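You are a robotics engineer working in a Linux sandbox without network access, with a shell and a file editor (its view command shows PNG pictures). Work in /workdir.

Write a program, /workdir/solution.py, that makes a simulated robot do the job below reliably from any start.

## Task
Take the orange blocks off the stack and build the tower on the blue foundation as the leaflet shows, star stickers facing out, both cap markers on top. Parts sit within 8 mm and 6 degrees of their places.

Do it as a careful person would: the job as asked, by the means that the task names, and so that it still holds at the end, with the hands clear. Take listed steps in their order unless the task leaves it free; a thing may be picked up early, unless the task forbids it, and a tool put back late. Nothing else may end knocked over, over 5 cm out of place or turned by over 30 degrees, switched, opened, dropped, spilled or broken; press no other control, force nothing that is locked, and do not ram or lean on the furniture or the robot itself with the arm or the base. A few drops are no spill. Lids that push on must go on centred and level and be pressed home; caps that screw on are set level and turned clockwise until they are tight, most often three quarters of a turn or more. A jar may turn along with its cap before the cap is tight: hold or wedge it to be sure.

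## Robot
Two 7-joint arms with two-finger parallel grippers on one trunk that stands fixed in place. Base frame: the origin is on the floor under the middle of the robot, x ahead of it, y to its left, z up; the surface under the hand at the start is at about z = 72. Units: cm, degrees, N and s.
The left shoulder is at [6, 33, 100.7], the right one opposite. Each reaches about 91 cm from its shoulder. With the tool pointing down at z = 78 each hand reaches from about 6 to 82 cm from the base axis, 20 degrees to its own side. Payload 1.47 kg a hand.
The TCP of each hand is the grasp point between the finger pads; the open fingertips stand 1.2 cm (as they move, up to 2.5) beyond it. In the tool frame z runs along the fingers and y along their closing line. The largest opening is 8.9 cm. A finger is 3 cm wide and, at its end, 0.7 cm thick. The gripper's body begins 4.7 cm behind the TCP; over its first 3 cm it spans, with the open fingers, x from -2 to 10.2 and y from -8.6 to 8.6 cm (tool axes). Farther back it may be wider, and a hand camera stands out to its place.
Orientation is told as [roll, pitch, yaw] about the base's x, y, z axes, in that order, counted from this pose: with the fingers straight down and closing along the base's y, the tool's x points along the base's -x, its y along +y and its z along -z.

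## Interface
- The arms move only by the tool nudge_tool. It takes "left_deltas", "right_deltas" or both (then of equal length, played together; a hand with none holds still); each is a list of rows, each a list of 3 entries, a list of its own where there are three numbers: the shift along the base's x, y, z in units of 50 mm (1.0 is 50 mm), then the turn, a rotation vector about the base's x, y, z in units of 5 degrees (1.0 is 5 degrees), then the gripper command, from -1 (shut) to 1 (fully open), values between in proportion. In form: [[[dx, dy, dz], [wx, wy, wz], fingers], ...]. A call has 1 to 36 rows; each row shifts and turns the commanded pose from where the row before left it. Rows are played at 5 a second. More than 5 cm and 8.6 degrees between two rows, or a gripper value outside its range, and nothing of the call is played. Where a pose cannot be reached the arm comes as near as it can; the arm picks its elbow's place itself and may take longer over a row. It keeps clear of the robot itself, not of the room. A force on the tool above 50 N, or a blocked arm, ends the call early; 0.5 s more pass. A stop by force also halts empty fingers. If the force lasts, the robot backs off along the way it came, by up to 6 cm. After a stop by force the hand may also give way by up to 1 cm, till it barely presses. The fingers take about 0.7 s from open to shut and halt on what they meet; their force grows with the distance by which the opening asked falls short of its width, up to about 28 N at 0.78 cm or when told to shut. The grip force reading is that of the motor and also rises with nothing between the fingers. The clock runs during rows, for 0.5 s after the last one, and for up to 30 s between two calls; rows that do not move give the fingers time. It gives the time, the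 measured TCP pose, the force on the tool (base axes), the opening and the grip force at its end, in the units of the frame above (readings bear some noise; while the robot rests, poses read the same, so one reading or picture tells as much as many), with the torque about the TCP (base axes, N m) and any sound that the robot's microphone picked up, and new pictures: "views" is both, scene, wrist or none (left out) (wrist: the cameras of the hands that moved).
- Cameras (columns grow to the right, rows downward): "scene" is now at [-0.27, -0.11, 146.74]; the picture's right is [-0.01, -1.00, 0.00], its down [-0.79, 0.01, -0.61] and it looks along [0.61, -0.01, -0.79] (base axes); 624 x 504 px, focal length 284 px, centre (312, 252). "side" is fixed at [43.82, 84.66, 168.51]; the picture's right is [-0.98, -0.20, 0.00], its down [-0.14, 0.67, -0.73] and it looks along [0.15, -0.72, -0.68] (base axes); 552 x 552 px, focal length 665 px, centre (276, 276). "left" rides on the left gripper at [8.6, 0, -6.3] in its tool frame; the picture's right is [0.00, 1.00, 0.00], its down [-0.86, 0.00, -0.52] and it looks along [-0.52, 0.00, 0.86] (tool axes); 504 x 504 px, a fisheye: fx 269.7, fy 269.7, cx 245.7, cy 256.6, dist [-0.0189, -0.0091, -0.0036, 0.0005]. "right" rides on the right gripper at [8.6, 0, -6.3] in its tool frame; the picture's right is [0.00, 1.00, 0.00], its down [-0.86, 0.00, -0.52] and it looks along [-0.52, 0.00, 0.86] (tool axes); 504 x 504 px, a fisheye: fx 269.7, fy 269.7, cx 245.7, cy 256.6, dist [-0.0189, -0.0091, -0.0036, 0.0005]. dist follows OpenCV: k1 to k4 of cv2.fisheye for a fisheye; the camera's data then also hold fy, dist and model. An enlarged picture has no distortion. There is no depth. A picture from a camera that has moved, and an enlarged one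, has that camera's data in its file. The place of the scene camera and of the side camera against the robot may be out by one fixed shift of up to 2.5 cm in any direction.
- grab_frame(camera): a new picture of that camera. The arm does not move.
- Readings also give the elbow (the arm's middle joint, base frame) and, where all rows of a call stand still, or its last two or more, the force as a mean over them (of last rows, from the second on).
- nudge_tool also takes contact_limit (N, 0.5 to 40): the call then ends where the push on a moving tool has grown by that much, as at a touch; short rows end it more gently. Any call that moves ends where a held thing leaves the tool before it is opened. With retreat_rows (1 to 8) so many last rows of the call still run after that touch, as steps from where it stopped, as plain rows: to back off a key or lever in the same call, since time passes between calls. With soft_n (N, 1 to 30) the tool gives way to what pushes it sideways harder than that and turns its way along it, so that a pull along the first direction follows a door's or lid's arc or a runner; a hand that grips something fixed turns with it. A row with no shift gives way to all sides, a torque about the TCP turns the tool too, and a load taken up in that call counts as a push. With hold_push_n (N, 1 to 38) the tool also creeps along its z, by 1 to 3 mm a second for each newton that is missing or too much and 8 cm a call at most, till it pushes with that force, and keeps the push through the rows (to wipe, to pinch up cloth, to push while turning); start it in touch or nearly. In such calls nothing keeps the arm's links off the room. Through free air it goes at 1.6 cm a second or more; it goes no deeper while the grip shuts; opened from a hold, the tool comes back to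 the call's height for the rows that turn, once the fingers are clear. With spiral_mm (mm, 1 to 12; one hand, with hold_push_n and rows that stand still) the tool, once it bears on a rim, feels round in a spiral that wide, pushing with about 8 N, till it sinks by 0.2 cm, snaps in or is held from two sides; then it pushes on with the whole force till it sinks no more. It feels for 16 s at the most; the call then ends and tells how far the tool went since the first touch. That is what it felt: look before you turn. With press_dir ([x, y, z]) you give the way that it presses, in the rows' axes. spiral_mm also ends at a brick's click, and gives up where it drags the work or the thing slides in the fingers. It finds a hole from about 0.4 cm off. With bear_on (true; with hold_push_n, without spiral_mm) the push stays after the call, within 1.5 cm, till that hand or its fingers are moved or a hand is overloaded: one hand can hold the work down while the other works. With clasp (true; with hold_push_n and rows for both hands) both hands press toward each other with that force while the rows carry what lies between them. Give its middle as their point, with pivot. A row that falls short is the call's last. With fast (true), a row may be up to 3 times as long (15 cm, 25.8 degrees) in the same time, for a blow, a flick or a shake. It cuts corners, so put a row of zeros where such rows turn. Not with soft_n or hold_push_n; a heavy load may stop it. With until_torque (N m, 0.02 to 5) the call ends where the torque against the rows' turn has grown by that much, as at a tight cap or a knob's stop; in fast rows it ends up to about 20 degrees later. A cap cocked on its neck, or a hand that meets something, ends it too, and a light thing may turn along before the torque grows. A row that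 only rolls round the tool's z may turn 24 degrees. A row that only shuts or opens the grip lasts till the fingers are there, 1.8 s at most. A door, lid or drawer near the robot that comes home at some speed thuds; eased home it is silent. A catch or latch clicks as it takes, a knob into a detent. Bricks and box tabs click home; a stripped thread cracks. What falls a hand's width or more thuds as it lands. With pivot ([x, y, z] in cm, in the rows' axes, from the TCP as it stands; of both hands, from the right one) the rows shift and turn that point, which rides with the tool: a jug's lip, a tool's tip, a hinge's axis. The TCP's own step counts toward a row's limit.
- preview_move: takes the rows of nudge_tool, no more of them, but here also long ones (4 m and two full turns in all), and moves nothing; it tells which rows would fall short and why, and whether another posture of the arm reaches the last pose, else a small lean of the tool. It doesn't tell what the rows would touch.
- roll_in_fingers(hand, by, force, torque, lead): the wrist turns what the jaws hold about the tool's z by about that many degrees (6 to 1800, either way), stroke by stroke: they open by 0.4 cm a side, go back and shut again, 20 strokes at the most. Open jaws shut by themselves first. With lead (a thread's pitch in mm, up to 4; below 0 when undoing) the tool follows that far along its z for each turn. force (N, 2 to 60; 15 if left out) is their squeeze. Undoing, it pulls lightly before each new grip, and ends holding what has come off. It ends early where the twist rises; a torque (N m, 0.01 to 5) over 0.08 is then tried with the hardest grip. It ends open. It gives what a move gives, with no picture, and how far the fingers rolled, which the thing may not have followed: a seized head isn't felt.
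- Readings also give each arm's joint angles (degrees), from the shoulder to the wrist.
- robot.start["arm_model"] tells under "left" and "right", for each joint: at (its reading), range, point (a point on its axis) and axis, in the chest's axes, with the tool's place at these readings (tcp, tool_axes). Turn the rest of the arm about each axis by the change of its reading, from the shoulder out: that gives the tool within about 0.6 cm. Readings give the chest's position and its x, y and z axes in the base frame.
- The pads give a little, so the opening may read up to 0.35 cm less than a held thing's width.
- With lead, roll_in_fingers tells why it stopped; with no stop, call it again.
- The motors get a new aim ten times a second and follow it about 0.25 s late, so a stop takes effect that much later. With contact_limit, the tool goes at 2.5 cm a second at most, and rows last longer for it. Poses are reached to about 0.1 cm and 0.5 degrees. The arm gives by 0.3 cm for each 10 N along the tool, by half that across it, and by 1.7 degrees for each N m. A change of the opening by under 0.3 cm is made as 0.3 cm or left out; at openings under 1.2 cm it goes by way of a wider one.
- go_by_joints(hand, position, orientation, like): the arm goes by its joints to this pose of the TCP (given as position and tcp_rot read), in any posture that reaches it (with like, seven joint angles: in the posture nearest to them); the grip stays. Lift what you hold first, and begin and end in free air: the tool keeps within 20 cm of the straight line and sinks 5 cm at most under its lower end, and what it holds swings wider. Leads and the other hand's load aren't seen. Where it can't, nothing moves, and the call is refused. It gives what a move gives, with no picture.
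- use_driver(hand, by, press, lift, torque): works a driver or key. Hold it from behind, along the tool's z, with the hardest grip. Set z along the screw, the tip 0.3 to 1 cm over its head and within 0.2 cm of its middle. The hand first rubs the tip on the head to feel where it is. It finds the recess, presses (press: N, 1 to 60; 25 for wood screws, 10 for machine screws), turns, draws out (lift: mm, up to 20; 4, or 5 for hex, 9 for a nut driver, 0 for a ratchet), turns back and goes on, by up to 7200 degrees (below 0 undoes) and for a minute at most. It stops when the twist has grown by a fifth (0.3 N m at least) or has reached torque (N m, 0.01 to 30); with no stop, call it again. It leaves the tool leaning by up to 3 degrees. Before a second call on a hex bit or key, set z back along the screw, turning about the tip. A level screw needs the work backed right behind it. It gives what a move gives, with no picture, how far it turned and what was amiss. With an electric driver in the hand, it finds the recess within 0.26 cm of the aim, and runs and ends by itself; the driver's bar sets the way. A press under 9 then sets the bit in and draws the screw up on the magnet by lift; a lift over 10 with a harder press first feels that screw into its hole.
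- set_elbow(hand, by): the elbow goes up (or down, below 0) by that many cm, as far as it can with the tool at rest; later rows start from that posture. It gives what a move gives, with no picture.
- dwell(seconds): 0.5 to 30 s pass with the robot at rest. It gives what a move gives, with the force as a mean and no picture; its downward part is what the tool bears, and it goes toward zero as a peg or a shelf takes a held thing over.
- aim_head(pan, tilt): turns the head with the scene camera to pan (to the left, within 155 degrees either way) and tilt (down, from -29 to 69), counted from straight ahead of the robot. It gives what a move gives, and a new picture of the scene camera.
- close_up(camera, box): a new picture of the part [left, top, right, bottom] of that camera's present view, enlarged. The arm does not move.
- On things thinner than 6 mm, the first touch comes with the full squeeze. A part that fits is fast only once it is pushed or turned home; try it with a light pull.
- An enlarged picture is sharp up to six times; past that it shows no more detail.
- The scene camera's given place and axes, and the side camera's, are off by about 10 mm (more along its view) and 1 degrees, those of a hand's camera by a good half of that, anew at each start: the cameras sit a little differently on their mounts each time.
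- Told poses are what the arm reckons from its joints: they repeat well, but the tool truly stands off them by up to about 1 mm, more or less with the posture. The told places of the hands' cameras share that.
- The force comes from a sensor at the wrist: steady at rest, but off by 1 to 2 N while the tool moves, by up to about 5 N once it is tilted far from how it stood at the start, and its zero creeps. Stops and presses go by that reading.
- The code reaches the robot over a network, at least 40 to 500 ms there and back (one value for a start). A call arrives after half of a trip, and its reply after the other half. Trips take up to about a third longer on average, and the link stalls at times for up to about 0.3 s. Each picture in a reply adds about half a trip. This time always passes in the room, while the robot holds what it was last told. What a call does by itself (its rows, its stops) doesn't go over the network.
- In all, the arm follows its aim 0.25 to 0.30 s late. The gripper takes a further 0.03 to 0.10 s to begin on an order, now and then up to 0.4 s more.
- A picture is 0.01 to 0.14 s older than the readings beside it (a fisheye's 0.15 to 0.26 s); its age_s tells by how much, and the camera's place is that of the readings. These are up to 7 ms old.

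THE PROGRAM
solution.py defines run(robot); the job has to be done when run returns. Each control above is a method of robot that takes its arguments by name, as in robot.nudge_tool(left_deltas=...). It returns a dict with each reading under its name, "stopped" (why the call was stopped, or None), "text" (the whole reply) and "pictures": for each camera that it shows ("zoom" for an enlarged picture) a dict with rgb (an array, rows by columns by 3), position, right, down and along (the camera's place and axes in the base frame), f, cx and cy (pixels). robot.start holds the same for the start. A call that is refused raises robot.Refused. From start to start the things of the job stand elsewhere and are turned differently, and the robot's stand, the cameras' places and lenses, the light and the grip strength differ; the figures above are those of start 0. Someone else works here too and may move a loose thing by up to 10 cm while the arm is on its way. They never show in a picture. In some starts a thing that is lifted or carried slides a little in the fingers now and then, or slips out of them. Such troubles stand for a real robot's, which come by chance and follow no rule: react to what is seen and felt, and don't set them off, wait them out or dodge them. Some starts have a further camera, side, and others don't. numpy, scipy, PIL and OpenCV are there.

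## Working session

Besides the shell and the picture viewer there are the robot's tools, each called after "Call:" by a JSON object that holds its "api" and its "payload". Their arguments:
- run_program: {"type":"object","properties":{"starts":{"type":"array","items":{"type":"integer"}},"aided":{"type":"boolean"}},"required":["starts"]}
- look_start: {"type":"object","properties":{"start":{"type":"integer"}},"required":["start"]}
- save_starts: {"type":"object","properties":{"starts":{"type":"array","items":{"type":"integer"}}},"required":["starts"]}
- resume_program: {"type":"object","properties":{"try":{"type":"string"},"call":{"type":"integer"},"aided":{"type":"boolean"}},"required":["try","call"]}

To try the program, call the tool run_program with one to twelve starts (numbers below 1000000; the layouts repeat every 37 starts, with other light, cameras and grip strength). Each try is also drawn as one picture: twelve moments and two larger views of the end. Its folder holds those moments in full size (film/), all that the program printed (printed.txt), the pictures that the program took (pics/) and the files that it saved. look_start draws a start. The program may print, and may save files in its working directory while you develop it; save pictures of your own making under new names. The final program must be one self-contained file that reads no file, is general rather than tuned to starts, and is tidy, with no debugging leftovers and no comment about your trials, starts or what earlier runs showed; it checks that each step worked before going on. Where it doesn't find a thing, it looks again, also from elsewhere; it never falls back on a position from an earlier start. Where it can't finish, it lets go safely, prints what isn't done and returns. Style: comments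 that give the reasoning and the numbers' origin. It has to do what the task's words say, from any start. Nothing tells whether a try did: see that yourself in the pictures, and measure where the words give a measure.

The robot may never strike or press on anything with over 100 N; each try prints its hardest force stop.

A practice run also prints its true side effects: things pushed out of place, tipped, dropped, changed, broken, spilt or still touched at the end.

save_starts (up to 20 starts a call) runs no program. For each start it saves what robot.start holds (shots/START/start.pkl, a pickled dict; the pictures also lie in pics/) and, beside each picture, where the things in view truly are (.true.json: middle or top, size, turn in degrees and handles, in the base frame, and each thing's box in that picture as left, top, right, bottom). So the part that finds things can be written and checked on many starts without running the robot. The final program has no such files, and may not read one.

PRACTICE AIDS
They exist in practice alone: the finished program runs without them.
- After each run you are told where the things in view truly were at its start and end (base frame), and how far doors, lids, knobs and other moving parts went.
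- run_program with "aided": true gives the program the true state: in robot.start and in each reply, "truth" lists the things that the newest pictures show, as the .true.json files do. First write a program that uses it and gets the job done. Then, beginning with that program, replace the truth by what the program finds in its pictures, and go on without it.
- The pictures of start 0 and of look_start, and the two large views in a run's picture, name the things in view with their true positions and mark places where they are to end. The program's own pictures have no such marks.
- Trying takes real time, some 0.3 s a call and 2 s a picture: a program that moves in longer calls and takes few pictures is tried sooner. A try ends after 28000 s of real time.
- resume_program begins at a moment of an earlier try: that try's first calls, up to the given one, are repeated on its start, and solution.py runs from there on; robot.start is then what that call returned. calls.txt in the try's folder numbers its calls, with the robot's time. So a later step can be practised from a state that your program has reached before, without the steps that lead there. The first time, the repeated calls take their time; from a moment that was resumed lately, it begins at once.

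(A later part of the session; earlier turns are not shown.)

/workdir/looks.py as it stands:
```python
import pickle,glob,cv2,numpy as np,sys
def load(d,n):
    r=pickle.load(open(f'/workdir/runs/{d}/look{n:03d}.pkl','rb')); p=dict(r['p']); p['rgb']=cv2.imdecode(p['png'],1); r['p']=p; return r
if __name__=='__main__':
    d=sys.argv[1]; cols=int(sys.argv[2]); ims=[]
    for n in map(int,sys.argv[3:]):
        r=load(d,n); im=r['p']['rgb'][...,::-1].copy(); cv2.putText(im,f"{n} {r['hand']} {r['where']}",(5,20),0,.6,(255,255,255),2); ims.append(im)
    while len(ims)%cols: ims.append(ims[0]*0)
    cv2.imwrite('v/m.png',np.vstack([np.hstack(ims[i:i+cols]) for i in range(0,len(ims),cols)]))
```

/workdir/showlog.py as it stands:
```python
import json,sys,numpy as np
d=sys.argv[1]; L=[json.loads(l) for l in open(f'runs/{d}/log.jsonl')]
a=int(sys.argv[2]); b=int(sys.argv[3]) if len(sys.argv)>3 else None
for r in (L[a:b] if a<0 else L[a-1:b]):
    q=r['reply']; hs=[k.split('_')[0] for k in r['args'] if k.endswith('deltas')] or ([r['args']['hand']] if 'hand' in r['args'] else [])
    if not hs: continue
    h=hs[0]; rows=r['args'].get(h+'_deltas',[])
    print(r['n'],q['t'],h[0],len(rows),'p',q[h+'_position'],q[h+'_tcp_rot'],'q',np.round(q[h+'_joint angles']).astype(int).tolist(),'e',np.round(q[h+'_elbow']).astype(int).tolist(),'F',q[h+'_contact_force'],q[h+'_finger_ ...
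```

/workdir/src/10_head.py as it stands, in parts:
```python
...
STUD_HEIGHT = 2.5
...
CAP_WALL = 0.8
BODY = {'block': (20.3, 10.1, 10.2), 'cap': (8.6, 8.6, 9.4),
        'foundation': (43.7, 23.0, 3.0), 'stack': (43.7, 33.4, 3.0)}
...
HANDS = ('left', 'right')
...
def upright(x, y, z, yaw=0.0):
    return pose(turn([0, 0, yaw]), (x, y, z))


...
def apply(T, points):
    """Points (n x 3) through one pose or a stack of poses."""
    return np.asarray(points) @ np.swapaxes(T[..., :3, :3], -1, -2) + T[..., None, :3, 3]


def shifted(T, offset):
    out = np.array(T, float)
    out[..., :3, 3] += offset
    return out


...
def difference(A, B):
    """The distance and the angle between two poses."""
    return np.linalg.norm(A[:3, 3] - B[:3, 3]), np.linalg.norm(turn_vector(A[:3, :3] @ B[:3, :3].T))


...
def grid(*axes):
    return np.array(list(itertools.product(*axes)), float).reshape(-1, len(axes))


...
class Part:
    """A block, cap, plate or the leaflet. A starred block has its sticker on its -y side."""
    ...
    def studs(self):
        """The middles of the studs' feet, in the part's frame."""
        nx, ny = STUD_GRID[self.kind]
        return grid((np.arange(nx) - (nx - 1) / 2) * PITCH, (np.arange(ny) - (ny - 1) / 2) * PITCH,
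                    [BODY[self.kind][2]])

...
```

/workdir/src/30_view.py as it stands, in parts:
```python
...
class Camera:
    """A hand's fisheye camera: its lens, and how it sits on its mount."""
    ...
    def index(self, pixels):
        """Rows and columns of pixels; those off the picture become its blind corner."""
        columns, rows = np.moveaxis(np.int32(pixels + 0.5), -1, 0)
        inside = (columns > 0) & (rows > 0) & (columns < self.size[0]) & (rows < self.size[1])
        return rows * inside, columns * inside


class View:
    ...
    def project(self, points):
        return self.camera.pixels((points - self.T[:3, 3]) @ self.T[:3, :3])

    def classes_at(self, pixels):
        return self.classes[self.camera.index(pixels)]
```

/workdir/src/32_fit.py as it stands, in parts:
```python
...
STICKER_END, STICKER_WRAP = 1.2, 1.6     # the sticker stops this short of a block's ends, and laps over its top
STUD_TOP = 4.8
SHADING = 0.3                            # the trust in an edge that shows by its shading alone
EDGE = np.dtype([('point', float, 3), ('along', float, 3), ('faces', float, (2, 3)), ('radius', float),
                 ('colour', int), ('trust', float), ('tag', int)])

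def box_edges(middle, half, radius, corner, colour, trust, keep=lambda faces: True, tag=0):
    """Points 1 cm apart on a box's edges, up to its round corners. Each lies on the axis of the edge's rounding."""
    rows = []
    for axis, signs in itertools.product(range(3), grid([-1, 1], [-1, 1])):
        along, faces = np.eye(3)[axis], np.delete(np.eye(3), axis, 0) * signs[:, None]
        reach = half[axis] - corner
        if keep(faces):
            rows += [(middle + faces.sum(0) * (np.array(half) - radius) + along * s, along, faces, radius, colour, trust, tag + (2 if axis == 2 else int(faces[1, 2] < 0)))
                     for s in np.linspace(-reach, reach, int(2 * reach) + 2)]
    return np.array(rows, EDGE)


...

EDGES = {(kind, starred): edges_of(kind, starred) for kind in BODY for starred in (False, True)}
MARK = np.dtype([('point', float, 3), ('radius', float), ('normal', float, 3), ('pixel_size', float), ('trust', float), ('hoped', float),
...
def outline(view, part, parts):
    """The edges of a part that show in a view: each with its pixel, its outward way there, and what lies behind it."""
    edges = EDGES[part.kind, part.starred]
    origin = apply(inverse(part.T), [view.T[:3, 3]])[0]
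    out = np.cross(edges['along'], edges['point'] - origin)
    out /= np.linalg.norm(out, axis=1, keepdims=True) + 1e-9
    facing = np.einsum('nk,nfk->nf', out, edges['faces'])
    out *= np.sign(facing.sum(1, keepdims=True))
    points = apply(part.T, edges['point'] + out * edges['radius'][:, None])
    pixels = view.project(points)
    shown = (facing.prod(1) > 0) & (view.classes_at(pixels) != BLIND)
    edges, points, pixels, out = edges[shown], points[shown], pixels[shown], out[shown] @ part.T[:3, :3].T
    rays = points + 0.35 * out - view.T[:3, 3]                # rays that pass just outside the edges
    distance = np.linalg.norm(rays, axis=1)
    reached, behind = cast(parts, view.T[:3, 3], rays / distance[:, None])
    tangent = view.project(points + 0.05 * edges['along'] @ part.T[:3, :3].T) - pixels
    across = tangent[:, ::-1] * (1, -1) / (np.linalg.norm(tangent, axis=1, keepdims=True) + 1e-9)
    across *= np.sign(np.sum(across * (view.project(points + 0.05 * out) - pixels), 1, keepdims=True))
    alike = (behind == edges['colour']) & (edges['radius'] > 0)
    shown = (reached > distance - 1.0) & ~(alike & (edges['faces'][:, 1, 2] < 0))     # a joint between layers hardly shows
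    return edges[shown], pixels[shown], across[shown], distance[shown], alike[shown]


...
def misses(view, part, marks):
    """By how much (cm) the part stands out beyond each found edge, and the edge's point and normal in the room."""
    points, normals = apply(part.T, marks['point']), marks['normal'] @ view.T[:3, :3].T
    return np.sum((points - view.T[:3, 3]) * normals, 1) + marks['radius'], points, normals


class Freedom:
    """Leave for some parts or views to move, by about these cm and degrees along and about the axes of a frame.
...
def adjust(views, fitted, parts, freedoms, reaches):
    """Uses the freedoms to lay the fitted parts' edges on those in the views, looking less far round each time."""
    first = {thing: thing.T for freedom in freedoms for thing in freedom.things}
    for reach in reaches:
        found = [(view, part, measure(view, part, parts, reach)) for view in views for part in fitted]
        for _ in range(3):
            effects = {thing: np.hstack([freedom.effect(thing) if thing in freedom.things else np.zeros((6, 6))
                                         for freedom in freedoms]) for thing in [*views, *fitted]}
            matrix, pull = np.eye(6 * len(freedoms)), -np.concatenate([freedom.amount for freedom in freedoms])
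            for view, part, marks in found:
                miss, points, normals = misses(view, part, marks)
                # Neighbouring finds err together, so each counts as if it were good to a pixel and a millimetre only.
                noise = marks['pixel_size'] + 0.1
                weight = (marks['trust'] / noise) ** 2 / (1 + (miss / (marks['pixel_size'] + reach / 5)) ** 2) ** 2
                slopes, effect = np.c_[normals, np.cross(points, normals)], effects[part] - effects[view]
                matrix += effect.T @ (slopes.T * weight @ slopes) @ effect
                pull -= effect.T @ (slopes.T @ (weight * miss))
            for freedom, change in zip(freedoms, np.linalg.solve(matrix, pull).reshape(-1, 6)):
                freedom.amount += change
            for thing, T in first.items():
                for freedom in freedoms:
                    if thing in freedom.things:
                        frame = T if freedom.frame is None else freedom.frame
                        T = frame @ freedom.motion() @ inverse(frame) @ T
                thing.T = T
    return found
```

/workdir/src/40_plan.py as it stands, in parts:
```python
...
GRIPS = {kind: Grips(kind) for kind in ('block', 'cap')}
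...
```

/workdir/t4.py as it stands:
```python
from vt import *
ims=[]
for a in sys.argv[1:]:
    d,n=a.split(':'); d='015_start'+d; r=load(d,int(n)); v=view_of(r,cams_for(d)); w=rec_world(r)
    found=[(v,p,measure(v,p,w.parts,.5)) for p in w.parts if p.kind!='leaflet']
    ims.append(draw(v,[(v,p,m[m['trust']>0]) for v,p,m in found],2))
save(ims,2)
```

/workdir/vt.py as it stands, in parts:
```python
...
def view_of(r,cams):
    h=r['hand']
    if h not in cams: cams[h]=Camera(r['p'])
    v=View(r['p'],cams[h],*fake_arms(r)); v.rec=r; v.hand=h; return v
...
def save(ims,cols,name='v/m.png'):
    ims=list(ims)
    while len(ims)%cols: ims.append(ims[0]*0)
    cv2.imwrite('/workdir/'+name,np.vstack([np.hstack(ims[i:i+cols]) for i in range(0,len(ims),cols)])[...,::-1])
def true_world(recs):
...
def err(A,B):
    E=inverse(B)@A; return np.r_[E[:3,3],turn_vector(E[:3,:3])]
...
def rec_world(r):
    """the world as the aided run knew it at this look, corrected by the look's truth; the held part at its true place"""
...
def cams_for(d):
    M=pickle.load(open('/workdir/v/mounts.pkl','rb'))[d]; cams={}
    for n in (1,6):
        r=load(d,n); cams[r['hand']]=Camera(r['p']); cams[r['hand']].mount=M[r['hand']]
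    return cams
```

```bash
cd /workdir && cat > t7.py <<'E'
from vt import *
data=[]
for d in sorted(glob.glob('runs/015_*')):
    d=d[5:]; recs=[load(d,n) for n in range(1,11)]; data.append((d,recs))
for scale in (0.996,1.0,1.004):
  R=[];Q=[]
  for d,recs in data:
    cams={}
    for r in recs[0],recs[5]:
        p=dict(r['p']); p['f']*=scale; p['fy']*=scale; cams[r['hand']]=Camera(p)
    views=[view_of(r,cams) for r in recs]; w=true_world(recs)
    fit=[p for p in w.parts if p.kind!='leaflet']
    mounts={h:Freedom([v for v in views if v.hand==h],[.7]*3+[.5]*3) for h in HANDS}
    F=list(mounts.values())+[Freedom([p],[.03,.03,0,0,0,.3]) for p in fit]
    V=[Freedom([v],[.02]*3+[.02]*3) for v in views]
    A=[Freedom([v for v in views if v.hand==h],[.3]*3+[.3]*3,upright(6,33*s,100.7)) for h,s in zip(HANDS,(1,-1))]
    found=adjust(views,fit,w.parts,F+V+A,(2,1.2,.7,.5))
    R.append(np.concatenate([f.amount*f.spread for f in A]))
    e=np.concatenate([(misses(v,p,m)[0]/m['pixel_size'])[m['trust']>.8] for v,p,m in found]); Q.append([np.mean(np.minimum(e**2,1))**.5,np.median(e),np.mean([f.amount**2 for f in V])])
  print(scale,np.mean(Q,0).round(4).tolist(),np.mean(R,0)*10,'\n   sd',np.std(R,0)*10)
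E
python3 t7.py; python3 - <<'E'
import sys; sys.path.insert(0,'/workdir')
from looks import load
for d in ('015_start41','015_start55'):
  for n in (1,6): p=load(d,n)['p']; print(p['f'],p['fy'],p['cx'],p['cy'],p['dist'],p['age_s'])
E
python3 showlog.py 015_start41 1 14 | cut -c1-220
```

```text
0.996 [0.4978, 0.113, 0.1695] [ 0.01 -0.68 -0.62  0.16 -1.18  0.17 -0.51  1.75  0.1  -1.97 -1.9  -1.18] 
   sd [0.98 1.28 1.37 0.9  1.12 1.11 1.05 0.96 1.34 1.24 1.75 1.53]
1.0 [0.497, 0.1171, 0.1549] [ 0.   -0.23 -0.89 -0.86 -1.4   0.02 -0.59  1.27  0.   -1.16 -2.13 -1.08] 
   sd [1.02 1.26 1.33 0.81 1.11 1.06 1.09 0.92 1.38 1.16 1.77 1.49]
1.004 [0.5022, 0.1224, 0.1499] [-0.03  0.17 -1.17 -1.88 -1.65 -0.09 -0.67  0.81 -0.07 -0.35 -2.36 -0.99] 
   sd [1.04 1.25 1.27 0.76 1.12 0.98 1.15 0.88 1.41 1.1  1.8  1.47]
269.7 269.7 245.7 256.6 [-0.0189 -0.0091 -0.0036  0.0005] 0.17
269.7 269.7 245.7 256.6 [-0.0189 -0.0091 -0.0036  0.0005] 0.195
269.7 269.7 245.7 256.6 [-0.0189 -0.0091 -0.0036  0.0005] 0.158
269.7 269.7 245.7 256.6 [-0.0189 -0.0091 -0.0036  0.0005] 0.218
1 3.2 r 0 p [34.01, -44.0, 125.99] [0.2, 45.1, -119.8] q [-57, -23, -1, 101, 45, 118, -102] e [2, -28, 130] F [1.7, 0.0, -0.5] 8.88 []
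2 5.0 l 4 p [45.77, 65.85, 108.5] [0.0, 0.1, 0.1] q [-24, 8, -17, 88, 2, 84, 139] e [14, 38, 129] F [0.1, 0.1, -0.4] 8.88 []
3 10.9 l 0 p [34.01, 44.0, 125.99] [-0.2, 44.9, 119.8] q [-57, -23, 0, 101, 45, 118, -101] e [2, 27, 130] F [0.0, 0.1, -0.3] 8.88 []
5 16.7 l 0 p [42.0, 44.0, 124.0] [-0.1, -0.3, -60.0] q [-18, -10, 1, 82, 0, 108, 103] e [6, 33, 130] F [-0.1, -0.1, -0.2] 8.88 []
7 21.0 l 0 p [44.04, 44.01, 124.01] [-0.2, 34.9, 179.7] q [-23, -36, 0, 117, 14, 66, -25] e [-6, 28, 128] F [-0.1, -0.4, -0.1] 8.88 []
9 23.8 l 0 p [44.05, 15.97, 123.98] [0.0, 39.8, 140.0] q [17, -35, 0, 120, 17, 59, -27] e [-6, 37, 128] F [0.2, -0.1, -0.1] 8.88 []
11 26.9 l 0 p [46.0, 8.02, 123.95] [0.1, -0.1, 89.9] q [28, 12, 5, 56, -1, 113, -57] e [16, 27, 128] F [0.0, 0.1, -0.1] 8.88 []
13 30.4 l 0 p [33.96, 44.05, 125.98] [0.1, 45.0, 120.1] q [-57, -23, -1, 101, 45, 118, -101] e [2, 28, 130] F [-0.5, -0.5, -0.3] 8.88 []
14 31.6 r 0 p [34.01, -44.0, 125.98] [0.2, 45.1, -119.7] q [-57, -23, -1, 101, 45, 118, -102] e [2, -28, 130] F [1.7, 0.0, -0.3] 8.88 []
```

```bash
cd /workdir && python3 - <<'E'
s=open('/workdir/src/32_fit.py').read()
a=s.index("def box_edges"); b=s.index("EDGES = {")
s=s[:a]+'''def box_edges(middle, half, radius, corner, colour, trust, tag=0):
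    """Points 1 cm apart on a box's edges, up to its round corners. Each lies on the axis of the edge's rounding."""
    rows = []
    for axis, signs in itertools.product(range(3), grid([-1, 1], [-1, 1])):
        along, faces = np.eye(3)[axis], np.delete(np.eye(3), axis, 0) * signs[:, None]
        reach = max(half[axis] - corner, 0)
        rows += [(middle + faces.sum(0) * (np.array(half) - radius) + along * s, along, faces, radius, colour, trust, tag + (2 if axis == 2 else int(faces[1, 2] < 0)))
                 for s in np.linspace(-reach, reach, int(2 * reach) + 2)]
    return np.array(rows, EDGE)


def upper(edges):
    return edges[edges['faces'][:, 1, 2] > 0]


def drawn(edges):
    """The edges round a box's top as lines on its surface, which show from any side."""
    lines = upper(edges)
    lines['faces'][:, 1] = lines['faces'][:, 0]
    return lines


def edges_of(kind, starred):
    half, colour = np.array(BODY[kind]) / 2, COLOUR[kind]
    middle = half * (0, 0, 1)
    if kind in ('block', 'cap'):
        edges = box_edges(middle, half, 0.4 if kind == 'block' else 0.6, 0.9, colour, 1.0)
    else:                            # a plate's sides are black, so its colour ends all round its top
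        edges = drawn(box_edges(middle, half - (0.05, 0.05, 0), 0.0, 2.0, colour, 1.0))
    if starred:                      # on the sticker's side the orange ends where the sticker laps over the top
        lap = drawn(box_edges(middle, half - (STICKER_END, STICKER_WRAP, 0), 0.0, 0.5, colour, 0.7, 20))
        edges = np.concatenate([edges[(edges['faces'][:, :, 1] >= 0).all(1)], lap[lap['faces'][:, 0, 1] < 0]])
    stud = np.array([STUD_TOP, STUD_TOP, STUD_HEIGHT]) / 2
    return np.concatenate([edges] + [upper(box_edges(foot + stud * (0, 0, 1), stud, 0.4, 1.1, colour, 0.7, 10))
                                     for foot in Part(kind, None).studs()])


'''+s[b:]
s=s.replace("STUD_TOP = 4.8","STUD_TOP = 4.85")
open('/workdir/src/32_fit.py','w').write(s)
E
python3 t3.py 0 | tail -26 && python3 t4.py 41:63 62:30 55:50 55:51
```

```text
015_start68 [ 0.12  0.29 -0.64 -0.1   0.35  0.16] [ 0.08 -0.25  0.16  0.41  0.1   0.29] z 0.00 fnd [-0.2   0.01 -0.36] blk [0.12 0.17 0.64] cap [0.16 0.01 0.61] 1.0 1.6
015_start71 [-0.24 -0.11  0.41 -0.26  0.49  0.33] [-0.3  -0.13  0.17 -0.25  0.42 -0.29] z 0.00 fnd [-0.08 -0.08 -0.37] blk [0.16 0.13 0.39] cap [0.11 0.04 0.32] 1.4 1.3
[1.17 1.41 1.17] mm
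('block', 0, False, False) 287 med -0.044 mad 0.155
('block', 0, False, True) 3705 med -0.007 mad 0.058
('block', 0, True, False) 5238 med 0.003 mad 0.145
('block', 1, False, True) 1844 med -0.003 mad 0.052
('block', 2, False, False) 258 med -0.002 mad 0.126
('block', 2, False, True) 2623 med 0.018 mad 0.074
('block', 2, True, False) 1759 med 0.031 mad 0.298
('block', 10, False, True) 1145 med -0.026 mad 0.103
('block', 10, True, False) 4207 med -0.003 mad 0.187
('block*', 0, False, True) 1196 med 0.000 mad 0.063
('block*', 0, True, False) 2591 med 0.124 mad 0.188
('block*', 1, False, True) 420 med -0.003 mad 0.095
('block*', 10, True, False) 3112 med -0.014 mad 0.283
('block*', 20, False, False) 262 med 0.057 mad 0.091
('block*', 20, False, True) 3116 med 0.018 mad 0.052
('cap', 0, False, True) 2900 med -0.017 mad 0.099
('cap', 1, False, False) 681 med -0.053 mad 0.132
('cap', 1, False, True) 2011 med 0.025 mad 0.146
('cap', 2, False, False) 550 med 0.045 mad 0.094
('cap', 2, False, True) 2701 med 0.057 mad 0.083
('foundation', 0, False, False) 427 med 0.029 mad 0.109
('foundation', 0, False, True) 13607 med 0.017 mad 0.064
('foundation', 10, True, False) 7363 med 0.090 mad 0.265
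```

View /workdir/v/m.png

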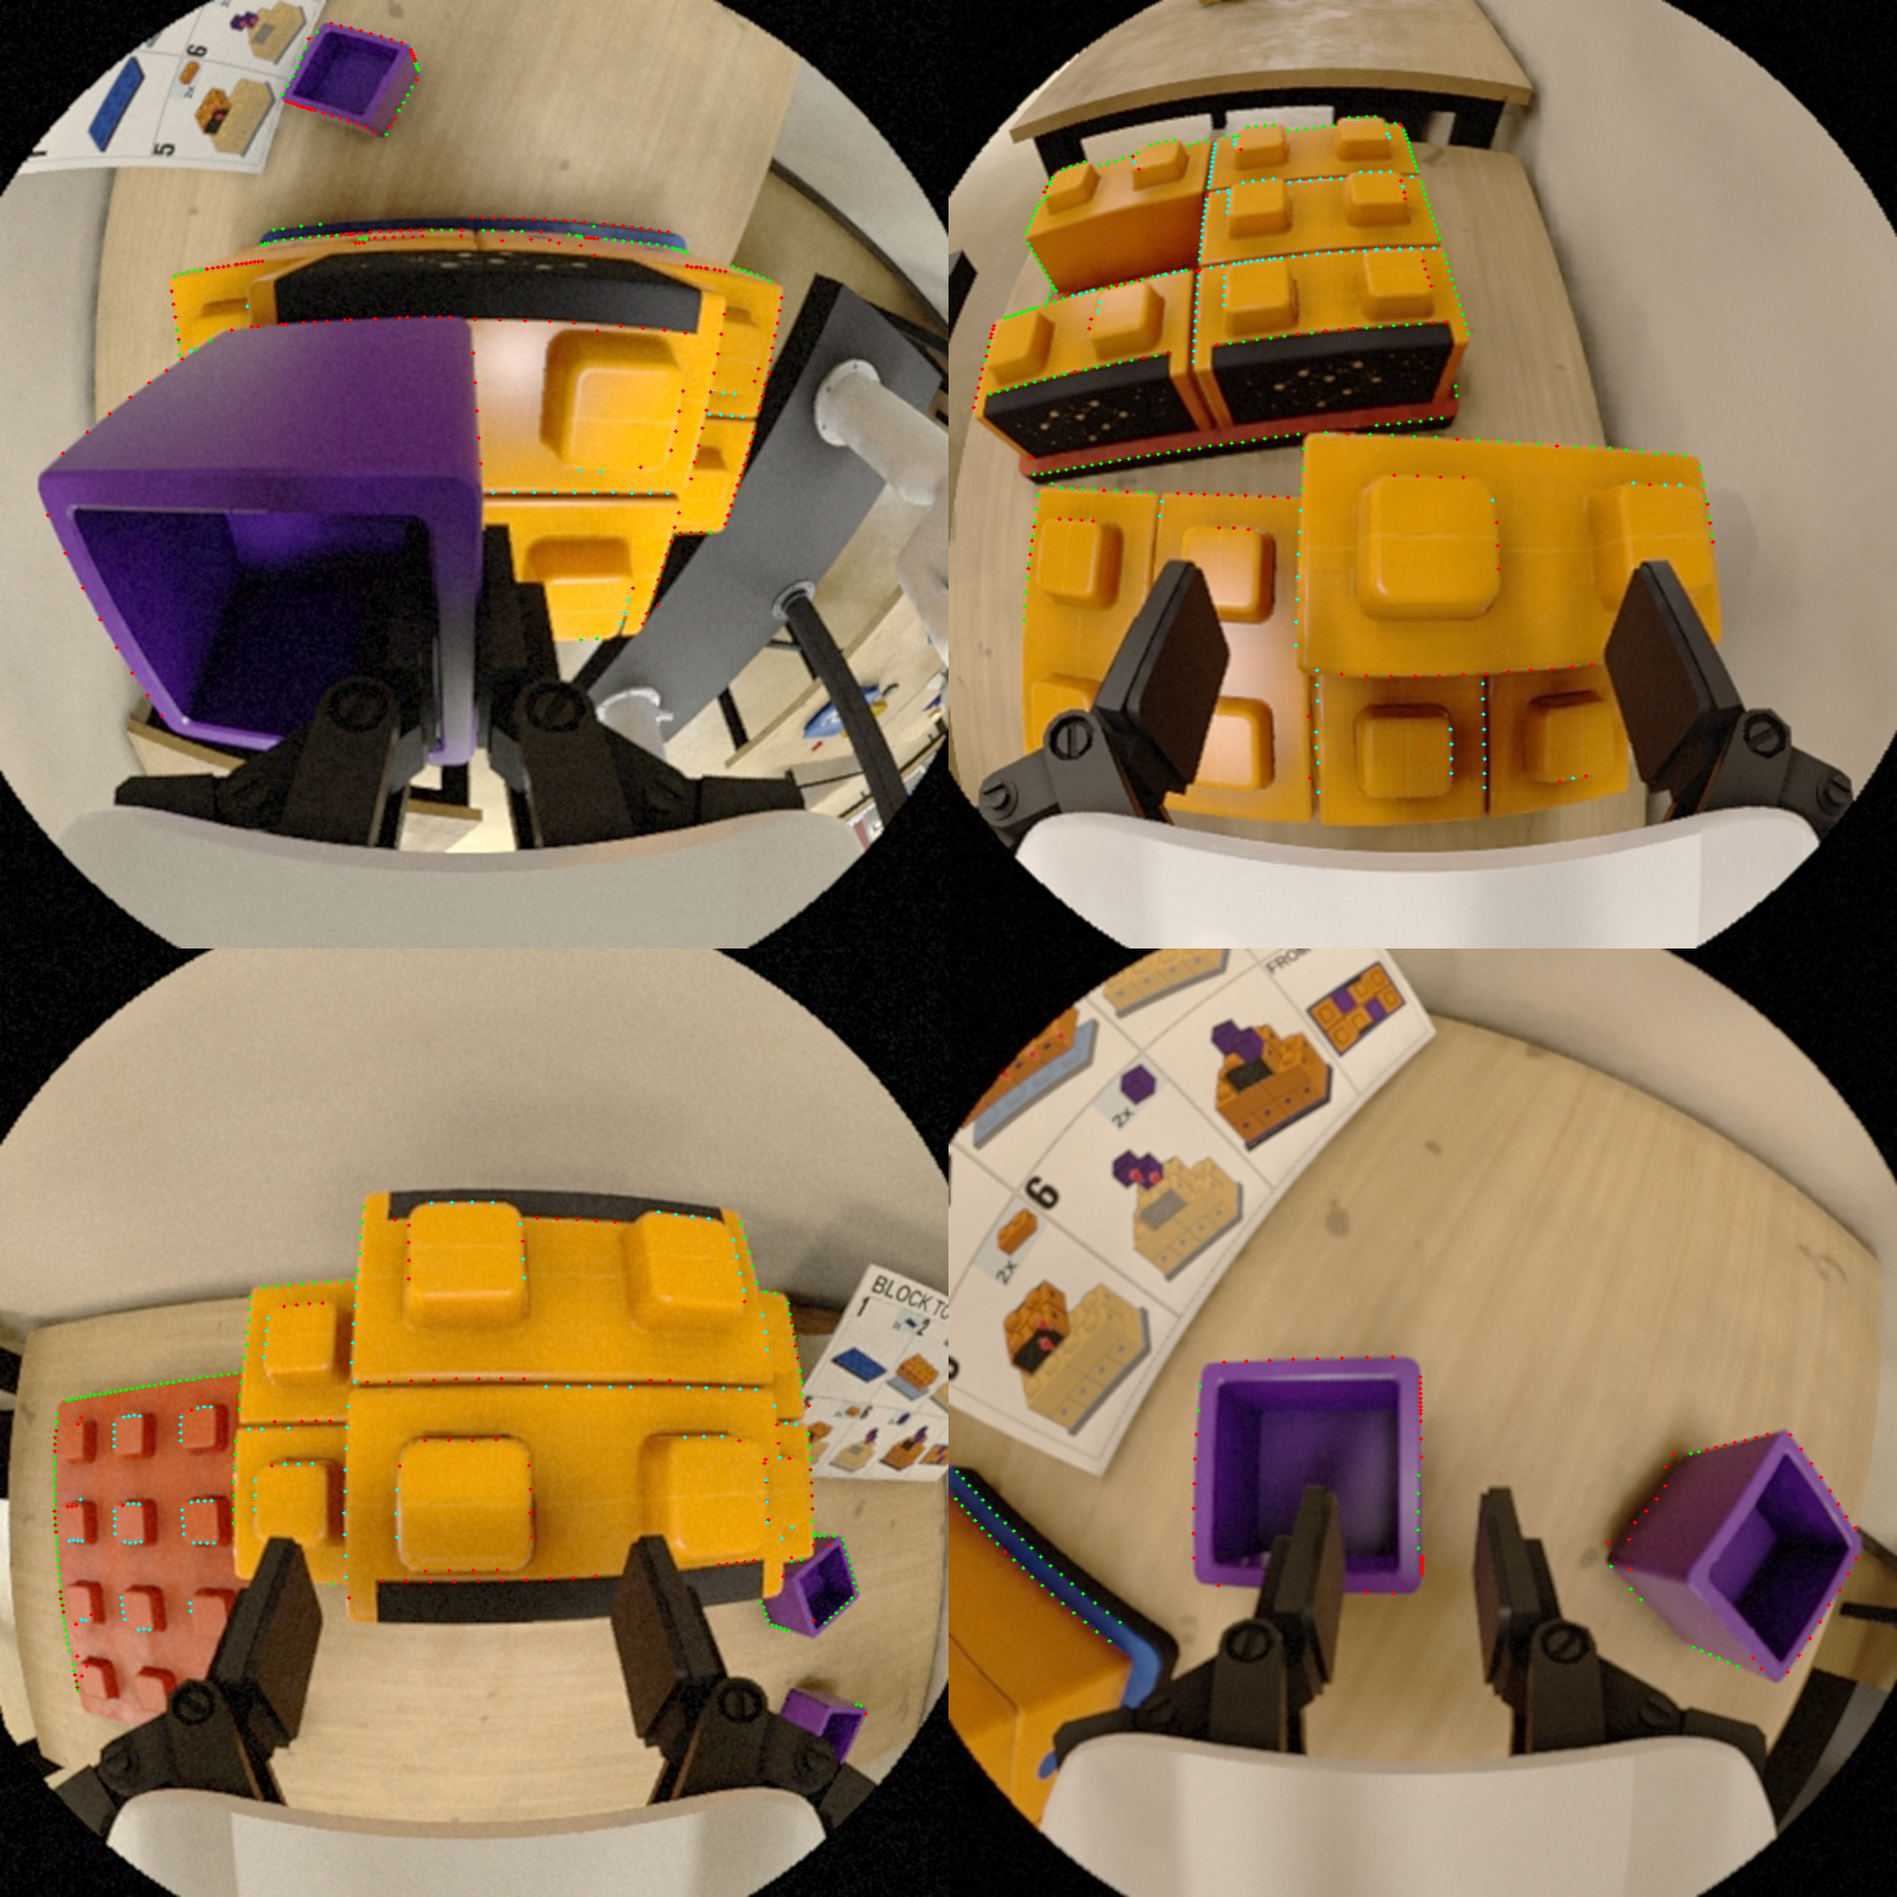

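```bash
cd /workdir && python3 - <<'E'
s=open('/workdir/src/32_fit.py').read()
s=s.replace("""    if starred:                      # on""","""    if kind == 'cap':                # its mouth shows only as a shadow's edge
        mouth = box_edges(middle, half - (CAP_WALL, CAP_WALL, 0), 0.0, 0.7, OTHER, 1.0, 30)
        edges = np.concatenate([edges, drawn(mouth)])
    if starred:                      # on""")
s=s.replace("""    alike = (behind == edges['colour']) & (edges['radius'] > 0)
""","""    alike = np.where(edges['radius'] > 0, behind == edges['colour'], edges['colour'] == OTHER)
""")
s=s.replace("""    shown = (facing.prod(1) > 0) & (view.classes_at(pixels) != BLIND)
""","""    shown = (facing.prod(1) > 0) & ((edges['radius'] > 0) | (origin[2] > edges['point'][:, 2] + 1))
    shown &= view.classes_at(pixels) != BLIND
""")
s=s.replace("""    return found
""","""    return found


def agreement(found, parts):
    \"\"\"The share of these parts' edges that were found where they now lie, and how much edge was looked for.\"\"\"
    got = hoped = 0.0
    for view, part, marks in found:
        if part in parts:
            got += marks['trust'] @ (abs(misses(view, part, marks)[0]) < 0.12 + marks['pixel_size'])
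            hoped += marks['hoped'].sum()
    return got / (hoped + 1e-9), hoped
""")
open('/workdir/src/32_fit.py','w').write(s)
E
cat > t8.py <<'E'
from vt import *
import collections
rnd=np.random.default_rng(1); S=collections.defaultdict(list)
FLAT=np.array([1,1,0,0,0,2.]); PLAY=(.15,.15,.05,.2,.2,.5)
def confirm(w,part,views,shift):
    base=part.plate or part; G=[p for p in w.parts if p is base or p.plate is base]; a=rnd.uniform(0,7)
    for p in G: p.T=shifted(p.true,(shift*np.cos(a),shift*np.sin(a),0))
    T0=[v.T for v in views]
    found=adjust(views,G,w.parts,[Freedom(G,FLAT,base.T)]+[Freedom([p],PLAY) for p in G if p is not base]+[Freedom([v],[.06]*6) for v in views],(1.5,.9,.55,.4))
    o=np.r_[(part.T-part.true)[:3,3],err(part.T,part.true)[5],agreement(found,G),agreement(found,[part])]
    for v,T in zip(views,T0): v.T=T
    for p in G: p.T=p.true
    return o
for d in sys.argv[1:]:
    d='015_start'+d; cams=cams_for(d); n=11; N=len(glob.glob(f'runs/{d}/look*.pkl'))
    while n<=N:
        r=load(d,n); n0=n; n+=1
        if r['where']=='look_round': continue
        views=[view_of(r,cams)]; hover=r['arms'][r['hand']]['load'] is not None
        if hover: views.append(view_of(load(d,n),cams)); n+=1
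        nxt=load(d,n) if n<=N else None
        if nxt is None: break
        r['truth']=r['truth']+views[-1].rec['truth']; w=rec_world(r); part=w.parts[nxt['focus']]
        for p in w.parts:
            if p.kind in GRIPS and p.T[2,3]>74 and p is not getattr(w,'held',None): p.plate=min((w.stack,w.foundation),key=lambda q:difference(q.T,p.T)[0])
        what=('hover' if hover else r['where'])+' '+part.kind
        for shift in (0.0,0.8,4.0):
            o=confirm(w,part,views,shift); S[what,shift].append(o)
            if shift<1 and part.known and (np.hypot(*o[:2])>.4 or o[4]<.45): print(d,n0,what,shift,o)
for k in sorted(S):
    A=np.array(S[k]); print(k,len(A),'err mean',A[:,:4].mean(0),'sd',A[:,:4].std(0),'group',np.percentile(A[:,4],(0,10,90,100)),'part',np.percentile(A[:,6],(0,10,90,100)),'n',np.percentile(A[:,7],(0,10)))
E
(python3 t8.py 37 38 41 42 > v/a.txt &  python3 t8.py 49 52 55 62 > v/b.txt; wait); cat v/a.txt v/b.txt | cut -c1-200
```

```text
015_start37 46 put block 0.0 [-0.19  0.35 -0.    0.33  0.87 83.61  0.75 29.9 ]
015_start41 14 put block 0.8 [ -0.34  -0.25   0.03   0.12   0.54 123.76   0.39  80.2 ]
015_start41 24 hover foundation 0.8 [  1.03   0.34   0.     0.2    0.57 191.81   0.53  61.  ]
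015_start41 51 take cap 0.0 [-0.07 -0.16  0.   -0.18  0.42 52.2   0.42 52.2 ]
015_start41 51 take cap 0.8 [-0.07 -0.17  0.   -0.19  0.42 52.2   0.42 52.2 ]
015_start42 12 hover foundation 0.0 [ -0.3    0.29   0.     0.45   0.84 103.29   0.84 103.29]
015_start42 12 hover foundation 0.8 [ -0.31   0.28   0.     0.44   0.84 103.29   0.84 103.29]
015_start42 23 take block 0.0 [  0.06   0.4    0.01  -0.21   0.91 218.83   0.87  36.9 ]
015_start42 23 take block 0.8 [  0.06   0.4    0.01  -0.22   0.91 218.83   0.87  36.9 ]
015_start42 27 take block 0.0 [ -0.06   0.4    0.01  -0.52   0.92 161.92   0.96  46.2 ]
015_start42 27 take block 0.8 [ -0.06   0.4    0.01  -0.52   0.92 161.92   0.95  46.2 ]
015_start42 46 put block 0.0 [ 0.07  0.46  0.   -0.21  0.75 42.07  0.74 21.6 ]
015_start42 46 put block 0.8 [ 0.06  0.48  0.   -0.24  0.75 42.37  0.74 21.6 ]
('hover foundation', 0.0) 48 err mean [-0.09 -0.01  0.    0.13] sd [0.07 0.11 0.   0.29] group [0.5  0.58 0.85 0.92] part [0.25 0.28 0.84 0.96] n [50.  59.2]
('hover foundation', 0.8) 48 err mean [-0.07 -0.    0.    0.14] sd [0.18 0.13 0.   0.3 ] group [0.53 0.58 0.84 0.93] part [0.23 0.29 0.84 0.97] n [50.  59.2]
('hover foundation', 4.0) 48 err mean [0.86 0.16 0.   0.17] sd [2.78 2.04 0.   0.44] group [0.11 0.18 0.43 0.83] part [0.   0.03 0.6  0.97] n [41.  54.5]
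('put block', 0.0) 40 err mean [-0.05  0.05  0.01  0.04] sd [0.13 0.16 0.01 0.3 ] group [0.69 0.75 0.97 0.98] part [0.59 0.74 0.99 1.  ] n [21.6  28.48]
('put block', 0.8) 40 err mean [-0.08  0.05  0.01  0.04] sd [0.13 0.17 0.01 0.29] group [0.54 0.74 0.96 0.98] part [0.39 0.74 0.99 1.  ] n [21.6  28.48]
('put block', 4.0) 40 err mean [0.2  0.29 0.   0.17] sd [3.07 2.43 0.01 0.5 ] group [0.02 0.08 0.51 0.7 ] part [0.02 0.07 0.49 0.67] n [17.66 24.48]
('put cap', 0.0) 8 err mean [-0.03 -0.13  0.01  0.13] sd [0.11 0.1  0.   0.22] group [0.49 0.52 0.74 0.79] part [0.55 0.57 0.85 0.96] n [33.2  33.69]
('put cap', 0.8) 8 err mean [-0.03 -0.13  0.01  0.13] sd [0.11 0.1  0.   0.22] group [0.5  0.53 0.74 0.79] part [0.55 0.57 0.87 0.97] n [33.2  33.69]
('put cap', 4.0) 8 err mean [-1.85 -1.47  0.    0.1 ] sd [1.39 2.79 0.   0.55] group [0.09 0.1  0.29 0.33] part [0.01 0.06 0.36 0.46] n [24.1 24.8]
('take block', 0.0) 40 err mean [ 0.01  0.07  0.01 -0.02] sd [0.13 0.16 0.01 0.37] group [0.75 0.8  0.93 0.95] part [0.69 0.81 0.99 1.  ] n [19.85 26.59]
('take block', 0.8) 40 err mean [ 0.01  0.07  0.01 -0.02] sd [0.13 0.16 0.01 0.37] group [0.75 0.8  0.93 0.96] part [0.69 0.81 0.99 1.  ] n [19.85 26.59]
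('take block', 4.0) 40 err mean [ 0.19  0.6   0.   -0.12] sd [2.31 2.82 0.   0.6 ] group [0.06 0.09 0.45 0.56] part [0.04 0.06 0.5  0.7 ] n [13.28 23.38]
('take cap', 0.0) 9 err mean [-0.08 -0.09  0.    0.47] sd [0.08 0.11 0.   0.85] group [0.42 0.49 0.88 0.92] part [0.42 0.49 0.88 0.92] n [32.9 33.7]
('take cap', 0.8) 9 err mean [-0.1  -0.05  0.    0.5 ] sd [0.1  0.12 0.   0.87] group [0.42 0.46 0.89 0.9 ] part [0.42 0.46 0.89 0.9 ] n [32.9 33.7]
('take cap', 4.0) 9 err mean [-1.02  0.18  0.    0.01] sd [2.9  2.61 0.   0.06] group [0.02 0.05 0.22 0.32] part [0.02 0.05 0.22 0.32] n [18.5  23.78]
015_start49 12 hover foundation 0.0 [ -0.42  -0.07   0.    -0.16   0.92 107.5    0.92 107.5 ]
015_start49 12 hover foundation 0.8 [ -0.43  -0.06   0.    -0.16   0.92 107.5    0.92 107.5 ]
015_start52 54 put block 0.0 [-0.07 -0.44 -0.   -0.03  0.92 89.51  0.82 27.19]
015_start52 54 put block 0.8 [-0.08 -0.44  0.   -0.05  0.92 89.51  0.82 27.19]
015_start55 24 hover foundation 0.0 [ -0.2   -0.35   0.     0.01   0.81 239.98   0.64  83.  ]
015_start55 28 hover foundation 0.8 [ -0.25  -0.35   0.    -0.06   0.87 239.83   0.8   62.  ]
015_start55 46 put block 0.0 [-0.42 -0.07 -0.   -0.15  0.8  81.21  0.74 30.2 ]
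015_start55 46 put block 0.8 [-0.42 -0.07 -0.   -0.14  0.8  80.21  0.73 30.2 ]
015_start62 12 hover foundation 0.8 [ -0.86  -0.12   0.     0.42   0.84 100.08   0.84 100.08]
015_start62 14 put block 0.0 [-0.27 -0.34 -0.   -0.13  0.94 62.88  0.99 55.2 ]
015_start62 14 put block 0.8 [-0.28 -0.34 -0.   -0.12  0.95 62.88  1.   55.2 ]
015_start62 54 put block 0.0 [-0.08 -0.49 -0.01 -0.09  0.84 54.08  0.82 30.3 ]
015_start62 54 put block 0.8 [-0.07 -0.5  -0.01 -0.07  0.82 53.38  0.82 30.3 ]
015_start62 58 put cap 0.0 [ -0.18  -0.36   0.02  -0.03   0.82 108.87   0.83  50.6 ]
015_start62 58 put cap 0.8 [ -0.18  -0.36   0.02  -0.05   0.82 108.87   0.83  50.6 ]
('hover foundation', 0.0) 49 err mean [-0.08 -0.1   0.   -0.05] sd [0.11 0.12 0.   0.17] group [0.6  0.69 0.89 0.92] part [0.33 0.4  0.89 0.96] n [47. 55.]
('hover foundation', 0.8) 49 err mean [-0.1  -0.1   0.   -0.05] sd [0.16 0.12 0.   0.17] group [0.61 0.69 0.89 0.92] part [0.33 0.4  0.89 0.94] n [47. 55.]
('hover foundation', 4.0) 49 err mean [ 0.66  0.2   0.   -0.11] sd [2.7  2.19 0.   0.74] group [0.07 0.1  0.65 0.83] part [0.   0.01 0.65 0.87] n [47.   54.64]
('hover stack', 0.0) 3 err mean [0.08 0.03 0.   0.02] sd [0.13 0.09 0.   0.27] group [0.8  0.8  0.85 0.86] part [0.8  0.8  0.88 0.89] n [152.4  154.02]
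('hover stack', 0.8) 3 err mean [0.08 0.03 0.   0.02] sd [0.13 0.09 0.   0.28] group [0.79 0.79 0.85 0.86] part [0.79 0.79 0.87 0.89] n [152.4  154.02]
('hover stack', 4.0) 3 err mean [ 0.89  0.22  0.   -0.03] sd [1.78 2.49 0.   0.29] group [0.39 0.4  0.49 0.5 ] part [0.4  0.41 0.49 0.5 ] n [163.75 165.72]
('put block', 0.0) 44 err mean [-0.01 -0.07  0.01 -0.03] sd [0.15 0.16 0.01 0.21] group [0.58 0.81 0.96 0.98] part [0.68 0.74 0.99 1.  ] n [26.35 29.14]
('put block', 0.8) 44 err mean [-0.01 -0.06  0.01 -0.03] sd [0.15 0.16 0.01 0.22] group [0.59 0.8  0.96 0.98] part [0.66 0.72 0.99 1.  ] n [26.35 29.14]
('put block', 4.0) 44 err mean [-0.21  0.14  0.   -0.02] sd [3.   2.28 0.01 0.33] group [0.04 0.06 0.53 0.81] part [0.02 0.07 0.47 0.59] n [19.43 24.77]
('put cap', 0.0) 8 err mean [-0.06 -0.17  0.01 -0.14] sd [0.08 0.11 0.   0.09] group [0.58 0.6  0.81 0.82] part [0.6  0.63 0.97 1.  ] n [32.9  33.32]
('put cap', 0.8) 8 err mean [-0.06 -0.18  0.01 -0.13] sd [0.08 0.12 0.   0.1 ] group [0.58 0.61 0.8  0.82] part [0.6  0.62 0.96 0.97] n [32.9  45.29]
('put cap', 4.0) 8 err mean [0.77 0.91 0.   0.08] sd [2.29 2.78 0.   1.4 ] group [0.09 0.13 0.3  0.34] part [0.06 0.07 0.36 0.46] n [25.1  27.62]
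('take block', 0.0) 44 err mean [0.12 0.   0.02 0.02] sd [0.12 0.15 0.02 0.23] group [0.76 0.82 0.96 0.98] part [0.7  0.8  0.98 1.  ] n [23.5  26.93]
('take block', 0.8) 44 err mean [0.12 0.   0.02 0.01] sd [0.12 0.15 0.02 0.23] group [0.76 0.82 0.96 0.98] part [0.72 0.79 0.98 1.  ] n [23.5  26.93]
('take block', 4.0) 44 err mean [-0.18  0.39  0.   -0.09] sd [2.44 2.94 0.01 0.53] group [0.06 0.07 0.55 0.59] part [0.01 0.08 0.47 0.71] n [17.24 23.59]
('take cap', 0.0) 8 err mean [-0.12 -0.09  0.   -0.28] sd [0.12 0.07 0.   0.58] group [0.7  0.71 0.83 0.94] part [0.7  0.71 0.83 0.94] n [32.9  33.81]
('take cap', 0.8) 8 err mean [-0.11 -0.1   0.   -0.31] sd [0.12 0.09 0.   0.52] group [0.71 0.71 0.88 0.94] part [0.71 0.71 0.88 0.94] n [32.9 45.5]
('take cap', 4.0) 8 err mean [-0.39  0.36  0.   -0.15] sd [2.96 2.53 0.   0.22] group [0.04 0.05 0.3  0.42] part [0.04 0.05 0.3  0.42] n [23.4  31.17]
```

```bash
cd /workdir && cat > t9.py <<'E'
from vt import *
ims=[]
for d in sorted(glob.glob('runs/015_*')):
    d=d[5:]; cams=cams_for(d)
    for ns in (range(1,6),range(6,11)):
        vs=[view_of(load(d,n),cams) for n in ns]; row=[]
        for side in (-1,1):
            z,x=np.meshgrid(np.arange(2.5,-4,-1/32),np.arange(-2.6,2.6,1/32),indexing='ij'); acc=[]
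            for v in vs:
                P=np.dstack([x,x*0+side*v.rec['gap']/2,z]).reshape(-1,3); px=v.project(apply(v.rec['T'],P)).reshape(*x.shape,2); acc.append(cv2.remap(v.rgb,np.float32(px),None,cv2.INTER_CUBIC))
            im=np.uint8(255*(np.clip(np.mean(acc,0),0,255)/255)**.5).copy()
            cv2.rectangle(im,(int((2.6-1.5)*32),int((2.5-1.2)*32)),(int((2.6+1.5)*32),int((2.5+2.5)*32)),(0,255,0),1); row.append(im)
        ims.append(np.hstack(row))
save(ims,6)
E
python3 t9.py
```

```text
(no output)
```

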